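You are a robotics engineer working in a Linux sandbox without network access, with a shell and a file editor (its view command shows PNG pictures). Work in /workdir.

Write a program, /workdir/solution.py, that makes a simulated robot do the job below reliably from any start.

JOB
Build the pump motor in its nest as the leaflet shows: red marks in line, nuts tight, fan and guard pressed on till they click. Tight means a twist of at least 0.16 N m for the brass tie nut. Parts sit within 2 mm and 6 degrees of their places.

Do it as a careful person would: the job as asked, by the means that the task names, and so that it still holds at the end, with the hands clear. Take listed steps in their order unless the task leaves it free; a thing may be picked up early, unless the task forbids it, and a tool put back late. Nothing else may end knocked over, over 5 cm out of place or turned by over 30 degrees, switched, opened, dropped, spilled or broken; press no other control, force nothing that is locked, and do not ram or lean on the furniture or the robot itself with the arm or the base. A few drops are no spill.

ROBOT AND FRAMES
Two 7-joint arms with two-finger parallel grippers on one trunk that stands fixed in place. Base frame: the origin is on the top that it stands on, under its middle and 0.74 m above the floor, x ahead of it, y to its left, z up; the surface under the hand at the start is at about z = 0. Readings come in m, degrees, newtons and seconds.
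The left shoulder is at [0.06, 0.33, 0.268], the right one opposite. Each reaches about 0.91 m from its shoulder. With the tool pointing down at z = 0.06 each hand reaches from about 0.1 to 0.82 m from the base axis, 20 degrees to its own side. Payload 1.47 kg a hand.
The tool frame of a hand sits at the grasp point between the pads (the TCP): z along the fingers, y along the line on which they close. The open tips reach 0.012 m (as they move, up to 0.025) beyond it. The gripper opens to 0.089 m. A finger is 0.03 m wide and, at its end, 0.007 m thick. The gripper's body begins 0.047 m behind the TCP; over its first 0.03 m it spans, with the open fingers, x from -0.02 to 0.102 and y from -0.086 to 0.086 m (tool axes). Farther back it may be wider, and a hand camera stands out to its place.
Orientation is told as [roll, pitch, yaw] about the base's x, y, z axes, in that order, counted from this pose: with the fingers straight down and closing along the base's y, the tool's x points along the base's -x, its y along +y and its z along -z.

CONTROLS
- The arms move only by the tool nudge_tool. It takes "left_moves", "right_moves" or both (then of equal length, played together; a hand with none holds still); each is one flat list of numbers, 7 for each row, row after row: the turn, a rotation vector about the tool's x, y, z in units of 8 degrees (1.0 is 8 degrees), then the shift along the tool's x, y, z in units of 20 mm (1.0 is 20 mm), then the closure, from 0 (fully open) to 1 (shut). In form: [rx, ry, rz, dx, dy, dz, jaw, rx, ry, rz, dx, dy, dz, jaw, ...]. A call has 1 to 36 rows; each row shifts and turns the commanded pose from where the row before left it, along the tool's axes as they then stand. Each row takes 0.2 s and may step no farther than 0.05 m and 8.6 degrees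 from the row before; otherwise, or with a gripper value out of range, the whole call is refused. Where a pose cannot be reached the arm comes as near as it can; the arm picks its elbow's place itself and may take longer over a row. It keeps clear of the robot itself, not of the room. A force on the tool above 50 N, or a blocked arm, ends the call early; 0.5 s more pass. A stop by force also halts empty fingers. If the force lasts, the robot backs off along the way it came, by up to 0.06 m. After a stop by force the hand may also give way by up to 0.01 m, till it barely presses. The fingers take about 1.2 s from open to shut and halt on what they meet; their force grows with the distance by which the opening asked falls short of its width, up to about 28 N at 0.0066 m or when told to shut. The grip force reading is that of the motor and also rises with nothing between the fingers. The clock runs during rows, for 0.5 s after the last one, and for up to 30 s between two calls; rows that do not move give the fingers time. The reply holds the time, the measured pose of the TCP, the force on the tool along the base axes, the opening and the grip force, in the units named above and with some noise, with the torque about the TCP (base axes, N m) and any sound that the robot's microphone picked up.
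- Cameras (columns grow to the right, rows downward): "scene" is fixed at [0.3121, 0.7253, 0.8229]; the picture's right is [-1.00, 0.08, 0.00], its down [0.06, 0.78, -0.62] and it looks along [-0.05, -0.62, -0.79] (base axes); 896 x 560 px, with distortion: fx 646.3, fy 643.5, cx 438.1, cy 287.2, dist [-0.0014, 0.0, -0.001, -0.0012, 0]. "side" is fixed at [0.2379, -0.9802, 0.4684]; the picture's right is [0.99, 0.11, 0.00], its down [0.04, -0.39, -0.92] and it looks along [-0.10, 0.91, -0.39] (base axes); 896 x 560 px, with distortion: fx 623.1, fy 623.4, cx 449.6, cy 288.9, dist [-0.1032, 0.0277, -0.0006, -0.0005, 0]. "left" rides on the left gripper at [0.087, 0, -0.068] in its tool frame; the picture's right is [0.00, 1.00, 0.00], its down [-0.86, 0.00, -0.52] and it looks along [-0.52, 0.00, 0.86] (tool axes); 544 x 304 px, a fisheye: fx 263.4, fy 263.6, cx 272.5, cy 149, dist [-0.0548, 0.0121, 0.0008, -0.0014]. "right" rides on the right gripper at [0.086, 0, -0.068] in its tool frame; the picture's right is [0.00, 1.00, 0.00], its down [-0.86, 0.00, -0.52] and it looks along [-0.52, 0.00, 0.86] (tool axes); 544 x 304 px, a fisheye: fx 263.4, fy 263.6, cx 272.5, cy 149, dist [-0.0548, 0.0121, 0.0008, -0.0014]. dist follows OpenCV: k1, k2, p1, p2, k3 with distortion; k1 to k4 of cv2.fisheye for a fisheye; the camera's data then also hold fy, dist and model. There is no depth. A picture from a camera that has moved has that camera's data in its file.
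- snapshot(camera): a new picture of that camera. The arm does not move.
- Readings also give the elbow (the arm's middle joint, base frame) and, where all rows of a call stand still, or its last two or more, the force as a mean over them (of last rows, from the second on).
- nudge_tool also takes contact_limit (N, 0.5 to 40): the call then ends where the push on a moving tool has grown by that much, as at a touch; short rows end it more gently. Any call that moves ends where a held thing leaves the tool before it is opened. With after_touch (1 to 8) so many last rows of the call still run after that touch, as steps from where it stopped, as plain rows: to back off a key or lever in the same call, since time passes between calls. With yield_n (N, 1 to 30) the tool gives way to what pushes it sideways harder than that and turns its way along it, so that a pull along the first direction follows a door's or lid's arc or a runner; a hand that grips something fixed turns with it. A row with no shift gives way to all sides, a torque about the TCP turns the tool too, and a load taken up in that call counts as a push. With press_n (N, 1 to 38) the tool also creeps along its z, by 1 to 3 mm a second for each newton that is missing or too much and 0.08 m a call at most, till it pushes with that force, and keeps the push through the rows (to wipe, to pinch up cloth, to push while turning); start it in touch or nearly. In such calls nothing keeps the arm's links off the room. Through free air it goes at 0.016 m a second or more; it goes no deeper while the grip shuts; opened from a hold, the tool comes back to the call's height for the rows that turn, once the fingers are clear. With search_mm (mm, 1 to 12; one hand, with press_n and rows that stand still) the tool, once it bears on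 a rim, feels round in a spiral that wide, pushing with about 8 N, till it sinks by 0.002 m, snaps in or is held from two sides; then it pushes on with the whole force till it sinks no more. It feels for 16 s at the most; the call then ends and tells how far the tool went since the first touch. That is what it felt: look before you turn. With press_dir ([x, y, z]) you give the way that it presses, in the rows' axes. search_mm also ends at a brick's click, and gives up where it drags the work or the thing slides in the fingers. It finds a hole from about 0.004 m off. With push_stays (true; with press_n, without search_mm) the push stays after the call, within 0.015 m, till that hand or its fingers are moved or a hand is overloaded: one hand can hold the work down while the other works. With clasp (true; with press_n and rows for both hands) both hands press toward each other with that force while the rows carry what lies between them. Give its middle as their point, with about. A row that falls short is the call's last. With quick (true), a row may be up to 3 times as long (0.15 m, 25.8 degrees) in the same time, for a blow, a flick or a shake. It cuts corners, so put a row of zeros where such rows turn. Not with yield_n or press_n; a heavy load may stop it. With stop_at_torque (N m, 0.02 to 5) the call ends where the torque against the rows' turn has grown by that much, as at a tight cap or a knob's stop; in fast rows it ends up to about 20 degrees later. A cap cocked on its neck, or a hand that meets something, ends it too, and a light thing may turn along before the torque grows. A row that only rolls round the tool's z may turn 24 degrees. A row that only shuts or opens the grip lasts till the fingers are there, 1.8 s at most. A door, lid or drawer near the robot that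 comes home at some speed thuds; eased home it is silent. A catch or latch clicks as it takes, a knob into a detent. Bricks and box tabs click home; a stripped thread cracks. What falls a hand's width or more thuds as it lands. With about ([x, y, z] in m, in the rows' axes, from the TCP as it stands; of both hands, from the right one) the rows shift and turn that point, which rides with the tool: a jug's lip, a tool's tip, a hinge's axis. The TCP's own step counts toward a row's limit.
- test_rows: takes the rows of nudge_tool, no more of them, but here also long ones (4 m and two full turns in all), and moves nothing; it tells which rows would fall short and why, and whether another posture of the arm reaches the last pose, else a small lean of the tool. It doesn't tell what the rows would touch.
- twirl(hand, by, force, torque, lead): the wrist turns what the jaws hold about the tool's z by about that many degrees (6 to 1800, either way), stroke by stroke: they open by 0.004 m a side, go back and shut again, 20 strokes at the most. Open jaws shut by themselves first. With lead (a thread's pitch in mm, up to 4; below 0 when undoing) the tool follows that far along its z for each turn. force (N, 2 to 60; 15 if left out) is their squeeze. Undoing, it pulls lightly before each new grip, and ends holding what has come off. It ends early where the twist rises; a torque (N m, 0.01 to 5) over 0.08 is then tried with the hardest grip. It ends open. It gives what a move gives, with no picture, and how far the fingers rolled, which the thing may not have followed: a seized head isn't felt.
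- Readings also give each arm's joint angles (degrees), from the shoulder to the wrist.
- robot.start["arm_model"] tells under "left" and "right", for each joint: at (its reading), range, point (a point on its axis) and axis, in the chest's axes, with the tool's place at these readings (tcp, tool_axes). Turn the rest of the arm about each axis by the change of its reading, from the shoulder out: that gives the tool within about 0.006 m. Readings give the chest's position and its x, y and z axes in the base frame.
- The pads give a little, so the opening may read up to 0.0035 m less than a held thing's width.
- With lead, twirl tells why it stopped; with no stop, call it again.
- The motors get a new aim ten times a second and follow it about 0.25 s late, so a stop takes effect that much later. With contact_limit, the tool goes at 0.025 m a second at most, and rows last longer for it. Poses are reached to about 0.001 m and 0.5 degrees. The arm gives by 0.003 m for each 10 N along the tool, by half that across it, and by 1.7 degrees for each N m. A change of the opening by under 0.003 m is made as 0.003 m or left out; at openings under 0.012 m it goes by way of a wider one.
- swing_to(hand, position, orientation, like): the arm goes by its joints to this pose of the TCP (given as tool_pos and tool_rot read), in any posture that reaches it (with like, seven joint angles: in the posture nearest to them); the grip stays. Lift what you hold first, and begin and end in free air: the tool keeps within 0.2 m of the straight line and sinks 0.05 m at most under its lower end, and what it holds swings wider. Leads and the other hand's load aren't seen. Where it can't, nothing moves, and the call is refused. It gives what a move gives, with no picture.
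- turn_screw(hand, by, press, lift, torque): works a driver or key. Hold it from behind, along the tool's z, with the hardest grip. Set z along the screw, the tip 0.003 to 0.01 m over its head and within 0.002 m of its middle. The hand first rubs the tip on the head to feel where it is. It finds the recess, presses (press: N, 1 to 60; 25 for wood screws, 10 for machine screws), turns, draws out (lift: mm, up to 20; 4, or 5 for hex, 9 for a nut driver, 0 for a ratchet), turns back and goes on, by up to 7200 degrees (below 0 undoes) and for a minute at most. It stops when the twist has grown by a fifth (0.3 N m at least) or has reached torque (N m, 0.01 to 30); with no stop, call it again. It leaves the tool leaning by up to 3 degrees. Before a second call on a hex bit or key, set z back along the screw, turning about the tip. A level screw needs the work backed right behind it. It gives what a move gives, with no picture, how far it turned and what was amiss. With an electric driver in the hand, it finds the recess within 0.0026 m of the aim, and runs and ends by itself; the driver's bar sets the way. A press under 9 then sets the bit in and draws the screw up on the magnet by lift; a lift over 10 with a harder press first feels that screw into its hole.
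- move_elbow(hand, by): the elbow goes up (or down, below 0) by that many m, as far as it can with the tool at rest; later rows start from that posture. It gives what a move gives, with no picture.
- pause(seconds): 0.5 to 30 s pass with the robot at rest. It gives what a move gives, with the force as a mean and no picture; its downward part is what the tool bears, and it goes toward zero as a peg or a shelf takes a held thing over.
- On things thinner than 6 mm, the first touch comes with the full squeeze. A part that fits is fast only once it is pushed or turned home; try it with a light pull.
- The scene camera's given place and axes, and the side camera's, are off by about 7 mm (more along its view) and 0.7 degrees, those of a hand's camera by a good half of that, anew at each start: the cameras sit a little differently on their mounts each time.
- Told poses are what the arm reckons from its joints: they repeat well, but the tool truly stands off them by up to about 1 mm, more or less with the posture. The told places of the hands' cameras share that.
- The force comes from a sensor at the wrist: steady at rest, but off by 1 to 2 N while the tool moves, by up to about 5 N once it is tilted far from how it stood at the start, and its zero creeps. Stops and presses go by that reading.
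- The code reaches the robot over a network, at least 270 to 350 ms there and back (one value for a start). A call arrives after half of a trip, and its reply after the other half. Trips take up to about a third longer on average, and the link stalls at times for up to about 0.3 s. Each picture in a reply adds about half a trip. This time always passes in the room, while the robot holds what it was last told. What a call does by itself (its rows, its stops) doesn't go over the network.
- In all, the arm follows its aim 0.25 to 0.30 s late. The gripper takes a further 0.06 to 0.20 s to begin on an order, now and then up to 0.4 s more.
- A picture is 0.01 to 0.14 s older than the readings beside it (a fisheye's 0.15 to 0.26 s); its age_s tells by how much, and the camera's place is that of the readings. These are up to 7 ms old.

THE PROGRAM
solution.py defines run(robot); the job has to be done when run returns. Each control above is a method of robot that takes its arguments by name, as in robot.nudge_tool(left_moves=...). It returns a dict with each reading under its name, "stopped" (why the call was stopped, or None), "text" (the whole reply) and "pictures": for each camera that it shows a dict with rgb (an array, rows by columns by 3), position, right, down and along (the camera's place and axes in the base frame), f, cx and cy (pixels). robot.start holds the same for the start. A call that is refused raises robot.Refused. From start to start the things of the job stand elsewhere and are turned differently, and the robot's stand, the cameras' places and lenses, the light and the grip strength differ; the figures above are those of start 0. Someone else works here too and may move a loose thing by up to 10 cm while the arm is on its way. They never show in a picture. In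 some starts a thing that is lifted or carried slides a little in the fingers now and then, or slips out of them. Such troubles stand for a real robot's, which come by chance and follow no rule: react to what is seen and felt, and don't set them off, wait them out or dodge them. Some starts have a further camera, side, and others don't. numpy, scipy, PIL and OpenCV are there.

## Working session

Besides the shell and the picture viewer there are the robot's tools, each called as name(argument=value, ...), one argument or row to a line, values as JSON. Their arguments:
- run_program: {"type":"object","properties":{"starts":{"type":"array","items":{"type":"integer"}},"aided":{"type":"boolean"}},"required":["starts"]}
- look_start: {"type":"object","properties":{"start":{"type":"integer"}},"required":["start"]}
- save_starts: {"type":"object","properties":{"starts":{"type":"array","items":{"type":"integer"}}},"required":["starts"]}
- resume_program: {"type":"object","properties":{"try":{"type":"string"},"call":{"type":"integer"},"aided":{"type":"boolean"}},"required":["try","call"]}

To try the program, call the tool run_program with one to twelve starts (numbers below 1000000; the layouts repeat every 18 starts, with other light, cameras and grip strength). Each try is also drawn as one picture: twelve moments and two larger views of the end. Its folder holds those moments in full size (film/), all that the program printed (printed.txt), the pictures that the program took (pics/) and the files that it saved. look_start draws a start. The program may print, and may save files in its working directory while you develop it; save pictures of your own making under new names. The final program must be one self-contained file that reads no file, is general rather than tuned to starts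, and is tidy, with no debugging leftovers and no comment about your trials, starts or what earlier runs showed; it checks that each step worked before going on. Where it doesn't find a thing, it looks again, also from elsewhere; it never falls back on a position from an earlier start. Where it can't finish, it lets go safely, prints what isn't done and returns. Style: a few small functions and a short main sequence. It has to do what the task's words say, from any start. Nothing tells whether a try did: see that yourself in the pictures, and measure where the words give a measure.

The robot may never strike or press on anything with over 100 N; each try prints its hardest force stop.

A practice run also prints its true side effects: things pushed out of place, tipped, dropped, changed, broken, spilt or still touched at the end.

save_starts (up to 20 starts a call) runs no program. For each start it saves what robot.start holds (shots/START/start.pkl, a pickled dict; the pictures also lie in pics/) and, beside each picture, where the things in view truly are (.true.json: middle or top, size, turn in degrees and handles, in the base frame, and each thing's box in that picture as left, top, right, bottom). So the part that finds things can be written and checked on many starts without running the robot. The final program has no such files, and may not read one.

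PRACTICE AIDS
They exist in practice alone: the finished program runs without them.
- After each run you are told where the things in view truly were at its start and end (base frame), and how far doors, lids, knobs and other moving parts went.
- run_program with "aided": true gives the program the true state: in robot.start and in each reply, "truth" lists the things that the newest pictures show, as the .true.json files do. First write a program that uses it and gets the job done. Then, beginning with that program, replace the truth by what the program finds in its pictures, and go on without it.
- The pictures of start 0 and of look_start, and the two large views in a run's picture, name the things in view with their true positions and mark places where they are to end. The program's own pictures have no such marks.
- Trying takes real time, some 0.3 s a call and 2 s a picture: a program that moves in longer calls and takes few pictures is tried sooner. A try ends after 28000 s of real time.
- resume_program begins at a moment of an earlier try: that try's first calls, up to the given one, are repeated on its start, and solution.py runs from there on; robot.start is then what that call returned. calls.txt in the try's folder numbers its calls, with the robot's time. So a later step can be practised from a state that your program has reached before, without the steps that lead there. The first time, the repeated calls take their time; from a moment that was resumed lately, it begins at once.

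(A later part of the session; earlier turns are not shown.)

run_program(
  starts=[181,182,183,184,185,186,187,188,189,190,191,192],
)

```text
start 181: the program ran to its end; ended at 1987 s after 1025 calls; force stops 0; side effects: none; picture: runs/035_start181/film.png
truly, at the start (base frame, m): end shield middle [0.136, -0.109, 0.039], turned 138.0 degrees; black-sealed bearing middle [0.39, -0.119, 0.004], turned -132.0 degrees; black-sealed bearing middle [0.273, -0.042, 0.004], turned -135.0 degrees; small stator middle [0.232, 0.218, 0.023], turned -81.0 degrees; small rotor middle [0.09, -0.22, 0.053], turned -150.0 degrees; brass spacer middle [0.096, 0.184, 0.008], turned 104.0 degrees; flanged crankcase middle [0.24, -0.274, 0.023], turned -82.0 degrees; weighted eccentric middle [0.232, -0.509, 0.008], turned -56.0 degrees; red-sealed bearing middle [0.105, -0.566, 0.004], turned 89.0 degrees; piston rod middle [0.355, -0.32, 0.01], turned -93.0 degrees; blue collar middle [0.421, -0.437, 0.005], turned -86.0 degrees; brass tie nut middle [0.426, -0.675, 0.007], turned -150.0 degrees; brass tie nut middle [0.366, -0.181, 0.007], turned -158.0 degrees; white fan middle [0.369, 0.277, 0.007], turned 91.0 degrees; four-legged guard middle [0.469, 0.138, 0.033], turned 179.0 degrees; pump motor leaflet middle [0.582, -0.221, 0.133], turned -89.0 degrees
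truly, at the end (base frame, m): end shield middle [0.254, -0.16, 0.049], turned 88.0 degrees; black-sealed bearing middle [0.24, -0.143, 0.082], turned -156.0 degrees; black-sealed bearing middle [0.254, -0.16, 0.025], turned 165.0 degrees; small stator middle [0.254, -0.159, 0.041], turned -158.0 degrees; small rotor middle [0.254, -0.16, 0.07], turned 178.0 degrees; brass spacer middle [0.254, -0.159, 0.064], turned -92.0 degrees; flanged crankcase middle [0.254, -0.151, 0.074], turned -93.0 degrees; weighted eccentric middle [0.232, -0.509, 0.008], turned -56.0 degrees; red-sealed bearing middle [0.105, -0.566, 0.004], turned 89.0 degrees; piston rod middle [0.355, -0.32, 0.01], turned -93.0 degrees; blue collar middle [0.421, -0.437, 0.005], turned -86.0 degrees; brass tie nut middle [0.298, -0.162, 0.085], turned -157.0 degrees; brass tie nut middle [0.21, -0.158, 0.085], turned -66.0 degrees; white fan middle [0.369, 0.277, 0.007], turned 91.0 degrees; four-legged guard middle [0.469, 0.138, 0.033], turned 179.0 degrees; silver outlet head middle [0.255, 0.74, 0.011], turned -90.0 degrees
Trying again: the black-sealed bearing slipped out of the fingers.
Trying again: the black-sealed bearing is not where it was.
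Trying again: the fingers didn't close on the black-sealed bearing.
Trying again: the black-sealed bearing lies otherwise than it seemed.
Trying again: the fingers didn't close on the black-sealed bearing.
Trying again: the black-sealed bearing is not where it was.
Trying again: no hand could grip the black-sealed bearing where it was.
Trying again: no hand could grip the black-sealed bearing where it was.
Trying again: no hand could grip the black-sealed bearing where it was.
Trying again: no hand could grip the black-sealed bearing where it was.
Trying again: no hand could grip the black-sealed bearing where it was.
Trying again: no hand could grip the black-sealed bearing where it was.
Trying again: no hand could grip the black-sealed bearing where it was.
Trying again: no hand could grip the black-sealed bearing where it was.
Trying again: no hand could grip the black-sealed bearing where it was.
Trying again: no hand could grip the black-sealed bearing where it was.
Trying again: no hand could grip the black-sealed bearing where it was.
Trying again: no hand could grip the black-sealed bearing where it was.
Trying again: no hand could grip the black-sealed bearing where it was.
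Trying again: the black-sealed bearing lies otherwise than it seemed.
Stopped: the black-sealed bearing can't be handled. Not fitted: black-sealed bearing, eccentric, red-sealed bearing, piston rod, blue collar, fan, guard.

start 182: the program ran to its end; ended at 1902 s after 887 calls; force stops 0; side effects: none; picture: runs/035_start182/film.png
truly, at the start (base frame, m): end shield middle [0.219, 0.424, 0.039], turned -44.0 degrees; black-sealed bearing middle [0.156, 0.274, 0.004], turned -114.0 degrees; black-sealed bearing middle [0.493, 0.315, 0.004], turned 54.0 degrees; small stator middle [0.366, 0.289, 0.023], turned -164.0 degrees; small rotor middle [0.448, 0.21, 0.057], turned -178.0 degrees; brass spacer middle [0.505, 0.516, 0.008], turned -146.0 degrees; flanged crankcase middle [0.199, 0.172, 0.023], turned -132.0 degrees; weighted eccentric middle [0.358, 0.056, 0.008], turned 92.0 degrees; red-sealed bearing middle [0.258, 0.074, 0.004], turned -129.0 degrees; piston rod middle [0.17, -0.053, 0.01], turned -81.0 degrees; blue collar middle [0.062, 0.086, 0.005], turned -173.0 degrees; brass tie nut middle [0.413, 0.116, 0.007], turned -59.0 degrees; brass tie nut middle [0.208, 0.009, 0.007], turned -165.0 degrees; white fan middle [0.712, 0.522, 0.007], turned -96.0 degrees; four-legged guard middle [0.382, 0.452, 0.033], turned 28.0 degrees; pump motor leaflet middle [0.543, 0.011, 0.133], turned -131.0 degrees
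truly, at the end (base frame, m): end shield middle [0.279, 0.202, 0.049], turned -137.0 degrees; black-sealed bearing middle [0.279, 0.202, 0.025], turned 82.0 degrees; black-sealed bearing middle [0.28, 0.202, 0.076], turned 19.0 degrees; small stator middle [0.28, 0.202, 0.041], turned 165.0 degrees; small rotor middle [0.28, 0.202, 0.07], turned 164.0 degrees; brass spacer middle [0.28, 0.202, 0.064], turned 153.0 degrees; flanged crankcase middle [0.287, 0.208, 0.074], turned -137.0 degrees; weighted eccentric middle [0.277, 0.199, 0.088], turned -136.0 degrees; red-sealed bearing middle [0.282, 0.203, 0.092], turned -114.0 degrees; piston rod middle [0.297, 0.217, 0.092], turned -138.0 degrees; blue collar middle [0.28, 0.201, 0.101], turned -132.0 degrees; brass tie nut middle [0.249, 0.234, 0.085], turned 32.0 degrees; brass tie nut middle [0.309, 0.169, 0.085], turned 126.0 degrees; white fan middle [0.28, 0.201, 0.113], turned -139.0 degrees; four-legged guard middle [0.28, 0.202, 0.107], turned -48.0 degrees; pump motor leaflet middle [0.543, 0.011, 0.133], turned -131.0 degrees
Trying again: the fingers didn't get round the black-sealed bearing.
Trying again: the black-sealed bearing slipped out of the fingers.
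Trying again: the end shield slipped out of the fingers.
The pump motor is built.

start 183: the program ran to its end; ended at 1744 s after 848 calls; force stops 0; side effects: none; picture: runs/035_start183/film.png
truly, at the start (base frame, m): end shield middle [0.368, 0.327, 0.039], turned -176.0 degrees; black-sealed bearing middle [0.376, 0.145, 0.004], turned 99.0 degrees; black-sealed bearing middle [0.655, 0.389, 0.004], turned -173.0 degrees; small stator middle [0.737, 0.464, 0.023], turned 129.0 degrees; small rotor middle [0.446, 0.113, 0.053], turned -39.0 degrees; brass spacer middle [0.464, 0.379, 0.008], turned -27.0 degrees; flanged crankcase middle [0.163, 0.048, 0.023], turned 159.0 degrees; weighted eccentric middle [0.084, 0.207, 0.008], turned -139.0 degrees; red-sealed bearing middle [-0.037, 0.19, 0.004], turned 101.0 degrees; piston rod middle [0.084, -0.15, 0.012], turned -61.0 degrees; blue collar middle [0.121, -0.055, 0.005], turned 106.0 degrees; brass tie nut middle [0.146, 0.359, 0.007], turned 14.0 degrees; brass tie nut middle [0.026, 0.144, 0.007], turned 150.0 degrees; white fan middle [0.419, 0.591, 0.007], turned 99.0 degrees; four-legged guard middle [0.532, 0.427, 0.033], turned -45.0 degrees; pump motor leaflet middle [0.471, -0.053, 0.133], turned -134.0 degrees
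truly, at the end (base frame, m): end shield middle [0.279, 0.201, 0.049], turned -137.0 degrees; black-sealed bearing middle [0.28, 0.202, 0.076], turned 103.0 degrees; black-sealed bearing middle [0.279, 0.202, 0.025], turned 138.0 degrees; small stator middle [0.279, 0.202, 0.041], turned 96.0 degrees; small rotor middle [0.279, 0.202, 0.07], turned -42.0 degrees; brass spacer middle [0.28, 0.201, 0.064], turned -76.0 degrees; flanged crankcase middle [0.286, 0.208, 0.073], turned -138.0 degrees; weighted eccentric middle [0.277, 0.199, 0.088], turned -137.0 degrees; red-sealed bearing middle [0.282, 0.203, 0.092], turned -171.0 degrees; piston rod middle [0.297, 0.216, 0.092], turned -137.0 degrees; blue collar middle [0.28, 0.201, 0.101], turned 163.0 degrees; brass tie nut middle [0.249, 0.234, 0.085], turned -29.0 degrees; brass tie nut middle [0.309, 0.169, 0.085], turned -127.0 degrees; white fan middle [0.28, 0.202, 0.113], turned 18.0 degrees; four-legged guard middle [0.28, 0.202, 0.107], turned -47.0 degrees; pump motor leaflet middle [0.471, -0.053, 0.133], turned -134.0 degrees
Trying again: the fingers didn't close on the black-sealed bearing.
The pump motor is built.

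start 184: the program ran to its end; ended at 3912 s after 1673 calls; force stops 0; side effects: none; picture: runs/035_start184/film.png
truly, at the start (base frame, m): end shield middle [0.341, 0.565, 0.039], turned -8.0 degrees; black-sealed bearing middle [0.24, 0.511, 0.004], turned 180.0 degrees; black-sealed bearing middle [0.293, 0.157, 0.004], turned -78.0 degrees; small stator middle [0.235, 0.314, 0.023], turned -102.0 degrees; small rotor middle [0.308, 0.34, 0.053], turned -55.0 degrees; brass spacer middle [0.033, 0.429, 0.008], turned -3.0 degrees; flanged crankcase middle [0.051, -0.126, 0.023], turned 153.0 degrees; weighted eccentric middle [0.189, 0.026, 0.015], turned -120.0 degrees; red-sealed bearing middle [0.317, -0.029, 0.004], turned -120.0 degrees; piston rod middle [0.265, -0.302, 0.011], turned 10.0 degrees; blue collar middle [0.182, -0.329, 0.005], turned 11.0 degrees; brass tie nut middle [0.203, 0.218, 0.007], turned -10.0 degrees; brass tie nut middle [0.092, 0.077, 0.007], turned -152.0 degrees; white fan middle [0.325, 0.452, 0.007], turned 69.0 degrees; four-legged guard middle [0.012, 0.179, 0.033], turned -53.0 degrees; pump motor leaflet middle [0.539, 0.096, 0.133], turned -74.0 degrees
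truly, at the end (base frame, m): end shield middle [0.205, 0.09, 0.049], turned -92.0 degrees; black-sealed bearing middle [0.205, 0.09, 0.025], turned 131.0 degrees; black-sealed bearing middle [0.205, 0.09, 0.076], turned -63.0 degrees; small stator middle [0.205, 0.09, 0.041], turned 129.0 degrees; small rotor middle [0.205, 0.09, 0.07], turned -120.0 degrees; brass spacer middle [0.205, 0.09, 0.064], turned -172.0 degrees; flanged crankcase middle [0.206, 0.099, 0.074], turned -93.0 degrees; weighted eccentric middle [0.241, 0.002, 0.008], turned 136.0 degrees; red-sealed bearing middle [0.336, -0.042, 0.004], turned -115.0 degrees; piston rod middle [0.361, -0.161, 0.01], turned 29.0 degrees; blue collar middle [0.182, -0.329, 0.005], turned 11.0 degrees; brass tie nut middle [0.161, 0.092, 0.085], turned 98.0 degrees; brass tie nut middle [0.249, 0.088, 0.085], turned 169.0 degrees; white fan middle [0.325, 0.452, 0.007], turned 69.0 degrees; four-legged guard middle [0.012, 0.179, 0.033], turned -53.0 degrees; electric cross screwdriver middle [0.211, -1.01, 0.159], turned -90.0 degrees
Trying again: the stator slipped out of the fingers.
Trying again: the brass tie nut slipped out of the fingers.
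Trying again: the eccentric slipped out of the fingers.
Trying again: the eccentric is not where it was.
Trying again: the red-sealed bearing slipped out of the fingers.
Trying again: the left hand was held up on its way down.
Trying again: the eccentric is not where it was.
Trying again: the eccentric is not where it was.
Trying again: the fingers didn't close on the eccentric.
Trying again: the eccentric lies otherwise than it seemed.
Trying again: the eccentric lies otherwise than it seemed.
Trying again: the fingers didn't get round the eccentric.
Trying again: the eccentric lies otherwise than it seemed.
Trying again: the eccentric is not where it was.
Trying again: the eccentric is not where it was.
Stopped: the eccentric can't be handled. Not fitted: eccentric, red-sealed bearing, piston rod, blue collar, fan, guard.

start 185: the program ran to its end; ended at 1728 s after 808 calls; force stops 0; side effects: none; picture: runs/035_start185/film.png
truly, at the start (base frame, m): end shield middle [0.29, 0.414, 0.039], turned -111.0 degrees; black-sealed bearing middle [0.453, 0.487, 0.004], turned -10.0 degrees; black-sealed bearing middle [0.516, 0.584, 0.004], turned -6.0 degrees; small stator middle [0.649, 0.541, 0.023], turned -151.0 degrees; small rotor middle [0.663, 0.365, 0.053], turned -151.0 degrees; brass spacer middle [0.371, 0.294, 0.008], turned 173.0 degrees; flanged crankcase middle [0.012, 0.151, 0.023], turned -151.0 degrees; weighted eccentric middle [0.133, -0.176, 0.008], turned -106.0 degrees; red-sealed bearing middle [0.221, 0.331, 0.004], turned 177.0 degrees; piston rod middle [0.261, -0.014, 0.01], turned -160.0 degrees; blue collar middle [0.162, -0.118, 0.005], turned -153.0 degrees; brass tie nut middle [0.039, -0.18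, 0.007], turned 146.0 degrees; brass tie nut middle [0.205, 0.151, 0.007], turned -114.0 degrees; white fan middle [0.413, 0.148, 0.007], turned 20.0 degrees; four-legged guard middle [0.569, 0.329, 0.033], turned -69.0 degrees; pump motor leaflet middle [0.542, 0.025, 0.133], turned -132.0 degrees
truly, at the end (base frame, m): end shield middle [0.28, 0.201, 0.049], turned -137.0 degrees; black-sealed bearing middle [0.28, 0.202, 0.076], turned -54.0 degrees; black-sealed bearing middle [0.279, 0.201, 0.025], turned -87.0 degrees; small stator middle [0.279, 0.202, 0.041], turned -165.0 degrees; small rotor middle [0.28, 0.202, 0.07], turned 174.0 degrees; brass spacer middle [0.28, 0.201, 0.064], turned 137.0 degrees; flanged crankcase middle [0.287, 0.208, 0.074], turned -137.0 degrees; weighted eccentric middle [0.277, 0.199, 0.088], turned -135.0 degrees; red-sealed bearing middle [0.282, 0.203, 0.092], turned 146.0 degrees; piston rod middle [0.297, 0.217, 0.092], turned -137.0 degrees; blue collar middle [0.28, 0.201, 0.101], turned -109.0 degrees; brass tie nut middle [0.309, 0.169, 0.085], turned 0.0 degrees; brass tie nut middle [0.25, 0.234, 0.085], turned -51.0 degrees; white fan middle [0.28, 0.201, 0.113], turned 14.0 degrees; four-legged guard middle [0.28, 0.202, 0.107], turned -138.0 degrees; pump motor leaflet middle [0.542, 0.025, 0.133], turned -132.0 degrees
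Trying again: the stator is not where it was.
The pump motor is built.

start 186: the program ran to its end; ended at 1912 s after 952 calls; force stops 0; side effects: none; picture: runs/035_start186/film.png
truly, at the start (base frame, m): end shield middle [0.386, -0.185, 0.039], turned 148.0 degrees; black-sealed bearing middle [0.194, 0.215, 0.004], turned -19.0 degrees; black-sealed bearing middle [0.137, 0.006, 0.004], turned 131.0 degrees; small stator middle [0.229, 0.062, 0.023], turned -173.0 degrees; small rotor middle [0.288, -0.266, 0.053], turned -180.0 degrees; brass spacer middle [0.301, 0.306, 0.008], turned 55.0 degrees; flanged crankcase middle [0.029, -0.155, 0.023], turned 73.0 degrees; weighted eccentric middle [0.204, -0.44, 0.008], turned -85.0 degrees; red-sealed bearing middle [0.146, -0.223, 0.004], turned -26.0 degrees; piston rod middle [0.301, -0.372, 0.01], turned -7.0 degrees; blue collar middle [0.222, -0.309, 0.005], turned -65.0 degrees; brass tie nut middle [0.234, -0.597, 0.007], turned -121.0 degrees; brass tie nut middle [0.449, -0.296, 0.007], turned -75.0 degrees; white fan middle [0.319, 0.155, 0.007], turned -73.0 degrees; four-legged guard middle [0.443, 0.329, 0.033], turned -122.0 degrees; pump motor leaflet middle [0.595, -0.046, 0.133], turned -82.0 degrees
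truly, at the end (base frame, m): end shield middle [0.254, -0.111, 0.049], turned 88.0 degrees; black-sealed bearing middle [0.254, -0.11, 0.025], turned -96.0 degrees; black-sealed bearing middle [0.255, -0.11, 0.076], turned 131.0 degrees; small stator middle [0.254, -0.11, 0.041], turned 124.0 degrees; small rotor middle [0.255, -0.11, 0.07], turned -154.0 degrees; flanged crankcase middle [0.255, -0.101, 0.074], turned -92.0 degrees; weighted eccentric middle [0.255, -0.115, 0.088], turned -91.0 degrees; red-sealed bearing middle [0.255, -0.107, 0.092], turned -137.0 degrees; piston rod middle [0.256, -0.088, 0.092], turned -93.0 degrees; blue collar middle [0.255, -0.111, 0.101], turned -81.0 degrees; brass tie nut middle [0.298, -0.112, 0.085], turned -125.0 degrees; brass tie nut middle [0.21, -0.109, 0.085], turned 32.0 degrees; white fan middle [0.255, -0.11, 0.113], turned -106.0 degrees; four-legged guard middle [0.255, -0.11, 0.107], turned -178.0 degrees; silver outlet head middle [0.255, 0.79, 0.011], turned -90.0 degrees
Trying again: the brass spacer slipped out of the fingers.
Trying again: the brass tie nut slipped out of the fingers.
Trying again: the red-sealed bearing slipped out of the fingers.
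The pump motor is built.

start 187: the program ran to its end; ended at 2097 s after 978 calls; force stops 0; side effects: mo guard is still touched; picture: runs/035_start187/film.png
truly, at the start (base frame, m): end shield middle [0.478, 0.267, 0.039], turned 118.0 degrees; black-sealed bearing middle [0.207, -0.053, 0.004], turned -168.0 degrees; black-sealed bearing middle [0.254, 0.346, 0.004], turned 140.0 degrees; small stator middle [0.246, 0.166, 0.023], turned -140.0 degrees; small rotor middle [0.079, 0.039, 0.053], turned 126.0 degrees; brass spacer middle [0.032, 0.123, 0.008], turned 42.0 degrees; flanged crankcase middle [0.414, -0.294, 0.023], turned 34.0 degrees; weighted eccentric middle [0.289, -0.222, 0.015], turned 155.0 degrees; red-sealed bearing middle [0.394, -0.091, 0.004], turned -44.0 degrees; piston rod middle [0.277, -0.415, 0.01], turned -90.0 degrees; blue collar middle [0.152, -0.297, 0.005], turned 119.0 degrees; brass tie nut middle [0.485, -0.411, 0.007], turned -156.0 degrees; brass tie nut middle [0.157, -0.212, 0.007], turned 17.0 degrees; white fan middle [0.134, -0.089, 0.007], turned 27.0 degrees; four-legged guard middle [0.427, 0.043, 0.033], turned -37.0 degrees; pump motor leaflet middle [0.605, -0.13, 0.133], turned -91.0 degrees
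truly, at the end (base frame, m): end shield middle [0.02, 0.752, 0.271], turned -81.0 degrees; black-sealed bearing middle [0.022, 0.75, 0.298], turned 38.0 degrees; black-sealed bearing middle [0.019, 0.753, 0.247], turned -36.0 degrees; small stator middle [0.02, 0.751, 0.263], turned 95.0 degrees; small rotor middle [0.021, 0.75, 0.292], turned -60.0 degrees; brass spacer middle [0.021, 0.751, 0.286], turned -38.0 degrees; flanged crankcase middle [0.023, 0.741, 0.295], turned 98.0 degrees; weighted eccentric middle [0.021, 0.753, 0.31], turned 102.0 degrees; red-sealed bearing middle [0.023, 0.746, 0.314], turned 162.0 degrees; piston rod middle [0.025, 0.726, 0.313], turned 98.0 degrees; brass tie nut middle [-0.021, 0.743, 0.309], turned 6.0 degrees; brass tie nut middle [0.065, 0.756, 0.305], turned -166.0 degrees; white fan middle [0.024, 0.748, 0.335], turned -128.0 degrees; four-legged guard middle [0.023, 0.748, 0.329], turned 101.0 degrees
Trying again: the fingers didn't close on the eccentric.
Trying again: the end shield slipped out of the fingers.
Stopped: the guard doesn't sit right. Not fitted: guard.

start 188: the program ran to its end; ended at 1632 s after 760 calls; force stops 0; side effects: none; picture: runs/035_start188/film.png
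truly, at the start (base frame, m): end shield middle [0.092, 0.182, 0.039], turned -161.0 degrees; black-sealed bearing middle [0.167, 0.019, 0.004], turned -26.0 degrees; black-sealed bearing middle [0.361, -0.175, 0.004], turned 166.0 degrees; small stator middle [0.298, 0.105, 0.023], turned -16.0 degrees; small rotor middle [0.365, 0.119, 0.053], turned -180.0 degrees; brass spacer middle [0.286, 0.191, 0.008], turned -171.0 degrees; flanged crankcase middle [0.092, -0.559, 0.023], turned -145.0 degrees; weighted eccentric middle [0.386, -0.408, 0.008], turned -108.0 degrees; red-sealed bearing middle [0.155, -0.068, 0.004], turned -161.0 degrees; piston rod middle [0.224, -0.609, 0.01], turned 99.0 degrees; blue collar middle [0.28, -0.351, 0.005], turned -21.0 degrees; brass tie nut middle [0.154, -0.272, 0.007], turned 87.0 degrees; brass tie nut middle [0.365, -0.219, 0.007], turned -176.0 degrees; white fan middle [0.227, 0.27, 0.007], turned 10.0 degrees; four-legged guard middle [0.369, 0.241, 0.033], turned 155.0 degrees; pump motor leaflet middle [0.585, -0.176, 0.133], turned -100.0 degrees
truly, at the end (base frame, m): end shield middle [0.254, -0.161, 0.049], turned -91.0 degrees; black-sealed bearing middle [0.254, -0.161, 0.025], turned -105.0 degrees; black-sealed bearing middle [0.255, -0.16, 0.076], turned -179.0 degrees; small stator middle [0.254, -0.16, 0.041], turned -77.0 degrees; small rotor middle [0.254, -0.16, 0.07], turned 134.0 degrees; brass spacer middle [0.254, -0.16, 0.064], turned 142.0 degrees; flanged crankcase middle [0.255, -0.151, 0.074], turned -91.0 degrees; weighted eccentric middle [0.254, -0.164, 0.088], turned -93.0 degrees; red-sealed bearing middle [0.255, -0.157, 0.092], turned -152.0 degrees; piston rod middle [0.255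, -0.137, 0.092], turned -91.0 degrees; blue collar middle [0.255, -0.16, 0.101], turned 23.0 degrees; brass tie nut middle [0.298, -0.162, 0.085], turned 7.0 degrees; brass tie nut middle [0.21, -0.16, 0.085], turned -95.0 degrees; white fan middle [0.255, -0.16, 0.113], turned -32.0 degrees; four-legged guard middle [0.255, -0.16, 0.107], turned 91.0 degrees; silver outlet head middle [0.255, 0.74, 0.011], turned -90.0 degrees
The pump motor is built.

start 189: the program ran to its end; ended at 1821 s after 814 calls; force stops 0; side effects: none; picture: runs/035_start189/film.png
truly, at the start (base frame, m): end shield middle [0.125, 0.118, 0.039], turned -14.0 degrees; black-sealed bearing middle [0.223, 0.411, 0.004], turned -39.0 degrees; black-sealed bearing middle [0.138, 0.244, 0.004], turned -28.0 degrees; small stator middle [0.369, 0.494, 0.023], turned 75.0 degrees; small rotor middle [0.431, 0.294, 0.053], turned -73.0 degrees; brass spacer middle [0.316, 0.259, 0.008], turned 50.0 degrees; flanged crankcase middle [0.14, -0.036, 0.023], turned -80.0 degrees; weighted eccentric middle [0.243, -0.206, 0.008], turned -29.0 degrees; red-sealed bearing middle [0.367, 0.058, 0.004], turned -167.0 degrees; piston rod middle [0.019, -0.153, 0.01], turned 131.0 degrees; blue collar middle [0.389, -0.426, 0.005], turned -120.0 degrees; brass tie nut middle [0.396, -0.076, 0.007], turned 75.0 degrees; brass tie nut middle [0.345, -0.187, 0.007], turned -44.0 degrees; white fan middle [0.223, 0.259, 0.007], turned 101.0 degrees; four-legged guard middle [0.251, 0.158, 0.033], turned -129.0 degrees; pump motor leaflet middle [0.594, 0.028, 0.133], turned -87.0 degrees
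truly, at the end (base frame, m): end shield middle [0.255, 0.041, 0.049], turned -89.0 degrees; black-sealed bearing middle [0.255, 0.041, 0.076], turned -119.0 degrees; black-sealed bearing middle [0.255, 0.041, 0.025], turned 15.0 degrees; small stator middle [0.255, 0.041, 0.041], turned 34.0 degrees; small rotor middle [0.255, 0.041, 0.07], turned -93.0 degrees; brass spacer middle [0.255, 0.041, 0.064], turned 47.0 degrees; flanged crankcase middle [0.255, 0.05, 0.074], turned -90.0 degrees; weighted eccentric middle [0.255, 0.038, 0.088], turned -87.0 degrees; red-sealed bearing middle [0.255, 0.044, 0.092], turned -178.0 degrees; piston rod middle [0.255, 0.065, 0.092], turned -89.0 degrees; blue collar middle [0.255, 0.042, 0.101], turned -41.0 degrees; brass tie nut middle [0.299, 0.041, 0.085], turned 13.0 degrees; brass tie nut middle [0.211, 0.04, 0.085], turned 70.0 degrees; white fan middle [0.255, 0.041, 0.113], turned 85.0 degrees; four-legged guard middle [0.255, 0.041, 0.107], turned -89.0 degrees; electric cross screwdriver middle [0.261, -1.06, 0.159], turned -90.0 degrees
Trying again: the black-sealed bearing slipped out of the fingers.
Trying again: the piston rod slipped out of the fingers.
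The pump motor is built.

start 190: the program ran to its end; ended at 1506 s after 565 calls; force stops 0; side effects: none; picture: runs/035_start190/film.png
truly, at the start (base frame, m): end shield middle [0.434, -0.189, 0.039], turned 153.0 degrees; black-sealed bearing middle [0.133, -0.208, 0.004], turned 122.0 degrees; black-sealed bearing middle [0.293, 0.006, 0.004], turned -105.0 degrees; small stator middle [0.1, -0.057, 0.023], turned 159.0 degrees; small rotor middle [0.21, -0.139, 0.053], turned 146.0 degrees; brass spacer middle [-0.043, -0.066, 0.008], turned 7.0 degrees; flanged crankcase middle [0.375, -0.332, 0.023], turned 53.0 degrees; weighted eccentric middle [0.286, -0.417, 0.008], turned 92.0 degrees; red-sealed bearing middle [0.243, -0.343, 0.004], turned 126.0 degrees; piston rod middle [0.533, -0.637, 0.01], turned 45.0 degrees; blue collar middle [0.478, -0.366, 0.005], turned 152.0 degrees; brass tie nut middle [0.508, -0.52, 0.007], turned 36.0 degrees; brass tie nut middle [0.717, -0.317, 0.007], turned 91.0 degrees; white fan middle [0.146, 0.265, 0.007], turned 172.0 degrees; four-legged guard middle [0.159, 0.09, 0.033], turned -33.0 degrees; pump motor leaflet middle [0.534, -0.003, 0.133], turned -54.0 degrees
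truly, at the end (base frame, m): end shield middle [0.294, -0.216, 0.049], turned 135.0 degrees; black-sealed bearing middle [0.294, -0.216, 0.025], turned -27.0 degrees; black-sealed bearing middle [0.293, 0.006, 0.004], turned -105.0 degrees; small stator middle [0.294, -0.216, 0.041], turned 41.0 degrees; small rotor middle [0.294, -0.216, 0.07], turned 154.0 degrees; brass spacer middle [0.294, -0.215, 0.064], turned -104.0 degrees; flanged crankcase middle [0.288, -0.211, 0.074], turned -45.0 degrees; weighted eccentric middle [0.286, -0.417, 0.008], turned 92.0 degrees; red-sealed bearing middle [0.243, -0.343, 0.004], turned 126.0 degrees; piston rod middle [0.533, -0.637, 0.01], turned 45.0 degrees; blue collar middle [0.478, -0.366, 0.005], turned 152.0 degrees; brass tie nut middle [0.532, -0.183, 0.007], turned -165.0 degrees; brass tie nut middle [0.325, -0.185, 0.086], turned 136.0 degrees; white fan middle [0.146, 0.265, 0.007], turned 172.0 degrees; four-legged guard middle [0.159, 0.09, 0.033], turned -33.0 degrees; pump motor leaflet middle [0.534, -0.003, 0.133], turned -54.0 degrees
Trying again: the black-sealed bearing slipped out of the fingers.
Trying again: the rotor slipped out of the fingers.
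Trying again: the brass tie nut slipped out of the fingers.
Trying again: no hand could grip the brass tie nut where it was.
Trying again: no hand could grip the brass tie nut where it was.
Trying again: no hand could grip the brass tie nut where it was.
Trying again: no hand could grip the brass tie nut where it was.
Trying again: no hand could grip the brass tie nut where it was.
Trying again: no hand could grip the brass tie nut where it was.
Trying again: no hand could grip the brass tie nut where it was.
Trying again: no hand could grip the brass tie nut where it was.
Trying again: no hand could grip the brass tie nut where it was.
Trying again: no hand could grip the brass tie nut where it was.
Trying again: no hand could grip the brass tie nut where it was.
Trying again: no hand could grip the brass tie nut where it was.
Trying again: no hand could grip the brass tie nut where it was.
Trying again: no hand could grip the brass tie nut where it was.
Trying again: no hand could grip the brass tie nut where it was.
Trying again: no hand could grip the brass tie nut where it was.
Trying again: no hand could grip the brass tie nut where it was.
Trying again: no hand could grip the brass tie nut where it was.
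Trying again: no hand could grip the brass tie nut where it was.
Stopped: the brass tie nut can't be handled. Not fitted: brass tie nut, black-sealed bearing, eccentric, red-sealed bearing, piston rod, blue collar, fan, guard.

start 191: the program ran to its end; ended at 2060 s after 1013 calls; force stops 0; side effects: none; picture: runs/035_start191/film.png
truly, at the start (base frame, m): end shield middle [0.0, 0.485, 0.039], turned -152.0 degrees; black-sealed bearing middle [0.306, 0.444, 0.004], turned 137.0 degrees; black-sealed bearing middle [0.043, 0.151, 0.004], turned -49.0 degrees; small stator middle [0.161, 0.511, 0.023], turned -160.0 degrees; small rotor middle [0.372, 0.387, 0.053], turned 160.0 degrees; brass spacer middle [-0.038, 0.241, 0.008], turned -90.0 degrees; flanged crankcase middle [0.347, 0.15, 0.023], turned 12.0 degrees; weighted eccentric middle [0.293, -0.215, 0.009], turned -123.0 degrees; red-sealed bearing middle [0.243, 0.067, 0.004], turned 160.0 degrees; piston rod middle [0.111, -0.095, 0.01], turned -132.0 degrees; blue collar middle [0.36, -0.083, 0.005], turned 159.0 degrees; brass tie nut middle [0.033, 0.243, 0.007], turned -141.0 degrees; brass tie nut middle [0.158, 0.037, 0.007], turned -139.0 degrees; white fan middle [0.292, 0.67, 0.007], turned -86.0 degrees; four-legged guard middle [0.214, 0.369, 0.033], turned 114.0 degrees; pump motor leaflet middle [0.542, 0.275, 0.133], turned -84.0 degrees
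truly, at the end (base frame, m): end shield middle [0.206, 0.19, 0.049], turned 89.0 degrees; black-sealed bearing middle [0.206, 0.19, 0.076], turned 58.0 degrees; black-sealed bearing middle [0.206, 0.19, 0.025], turned -76.0 degrees; small stator middle [0.206, 0.19, 0.041], turned 134.0 degrees; small rotor middle [0.206, 0.19, 0.07], turned 100.0 degrees; brass spacer middle [0.206, 0.19, 0.064], turned -1.0 degrees; flanged crankcase middle [0.207, 0.199, 0.073], turned -92.0 degrees; weighted eccentric middle [0.206, 0.186, 0.088], turned -92.0 degrees; piston rod middle [0.208, 0.213, 0.092], turned -92.0 degrees; brass tie nut middle [0.25, 0.189, 0.085], turned -180.0 degrees; brass tie nut middle [0.162, 0.191, 0.085], turned -84.0 degrees; white fan middle [0.206, 0.19, 0.113], turned 170.0 degrees; four-legged guard middle [0.207, 0.19, 0.107], turned 87.0 degrees; electric cross screwdriver middle [0.211, -0.91, 0.159], turned -90.0 degrees; way bar (green end pushed in: it drives in; red: o middle [0.216, -0.91, 0.108], slid to -0.005 (shut -0.005, open 0.005); tool block middle [0.21, -0.91, 0.035], turned -90.0 degrees
truly, parts that move: way bar (green end pushed in: it drives in; red: o slides from -5 (shut) to 5 (open) mm: -5 at the start, -5 to -5 on the way, -5 at the end
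Trying again: the stator is not where it was.
Trying again: the eccentric lies otherwise than it seemed.
The pump motor is built.

start 192: the program ran to its end; ended at 1802 s after 841 calls; force stops 0; side effects: none; picture: runs/035_start192/film.png
truly, at the start (base frame, m): end shield middle [0.159, -0.042, 0.039], turned 44.0 degrees; black-sealed bearing middle [0.239, 0.05, 0.004], turned -106.0 degrees; black-sealed bearing middle [0.409, 0.167, 0.004], turned 110.0 degrees; small stator middle [0.171, 0.289, 0.023], turned -142.0 degrees; small rotor middle [0.428, 0.076, 0.053], turned -37.0 degrees; brass spacer middle [0.351, 0.105, 0.008], turned 108.0 degrees; flanged crankcase middle [0.235, -0.37, 0.023], turned 84.0 degrees; weighted eccentric middle [0.385, -0.638, 0.008], turned -67.0 degrees; red-sealed bearing middle [0.381, -0.175, 0.004], turned 73.0 degrees; piston rod middle [0.366, -0.482, 0.01], turned -56.0 degrees; blue collar middle [0.203, -0.59, 0.005], turned 32.0 degrees; brass tie nut middle [0.257, -0.462, 0.007], turned -50.0 degrees; brass tie nut middle [0.227, -0.247, 0.007], turned -66.0 degrees; white fan middle [0.261, 0.245, 0.007], turned -175.0 degrees; four-legged guard middle [0.136, 0.106, 0.033], turned 103.0 degrees; pump motor leaflet middle [0.552, -0.215, 0.133], turned -91.0 degrees
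truly, at the end (base frame, m): end shield middle [0.256, -0.16, 0.049], turned 88.0 degrees; black-sealed bearing middle [0.256, -0.16, 0.076], turned 90.0 degrees; small stator middle [0.256, -0.16, 0.041], turned -146.0 degrees; small rotor middle [0.256, -0.16, 0.07], turned -82.0 degrees; brass spacer middle [0.256, -0.16, 0.064], turned 80.0 degrees; flanged crankcase middle [0.257, -0.151, 0.074], turned -92.0 degrees; weighted eccentric middle [0.257, -0.163, 0.088], turned -76.0 degrees; red-sealed bearing middle [0.256, -0.157, 0.092], turned 101.0 degrees; piston rod middle [0.257, -0.137, 0.092], turned -93.0 degrees; blue collar middle [0.256, -0.159, 0.101], turned 148.0 degrees; brass tie nut middle [0.3, -0.161, 0.085], turned -72.0 degrees; brass tie nut middle [0.212, -0.159, 0.085], turned -31.0 degrees; white fan middle [0.256, -0.159, 0.113], turned 147.0 degrees; four-legged guard middle [0.257, -0.16, 0.107], turned 86.0 degrees; silver outlet head middle [0.255, 0.74, 0.011], turned -90.0 degrees
Trying again: the rotor stuck short of its seat.
Trying again: the crankcase slipped out of the fingers.
The pump motor is built.
```

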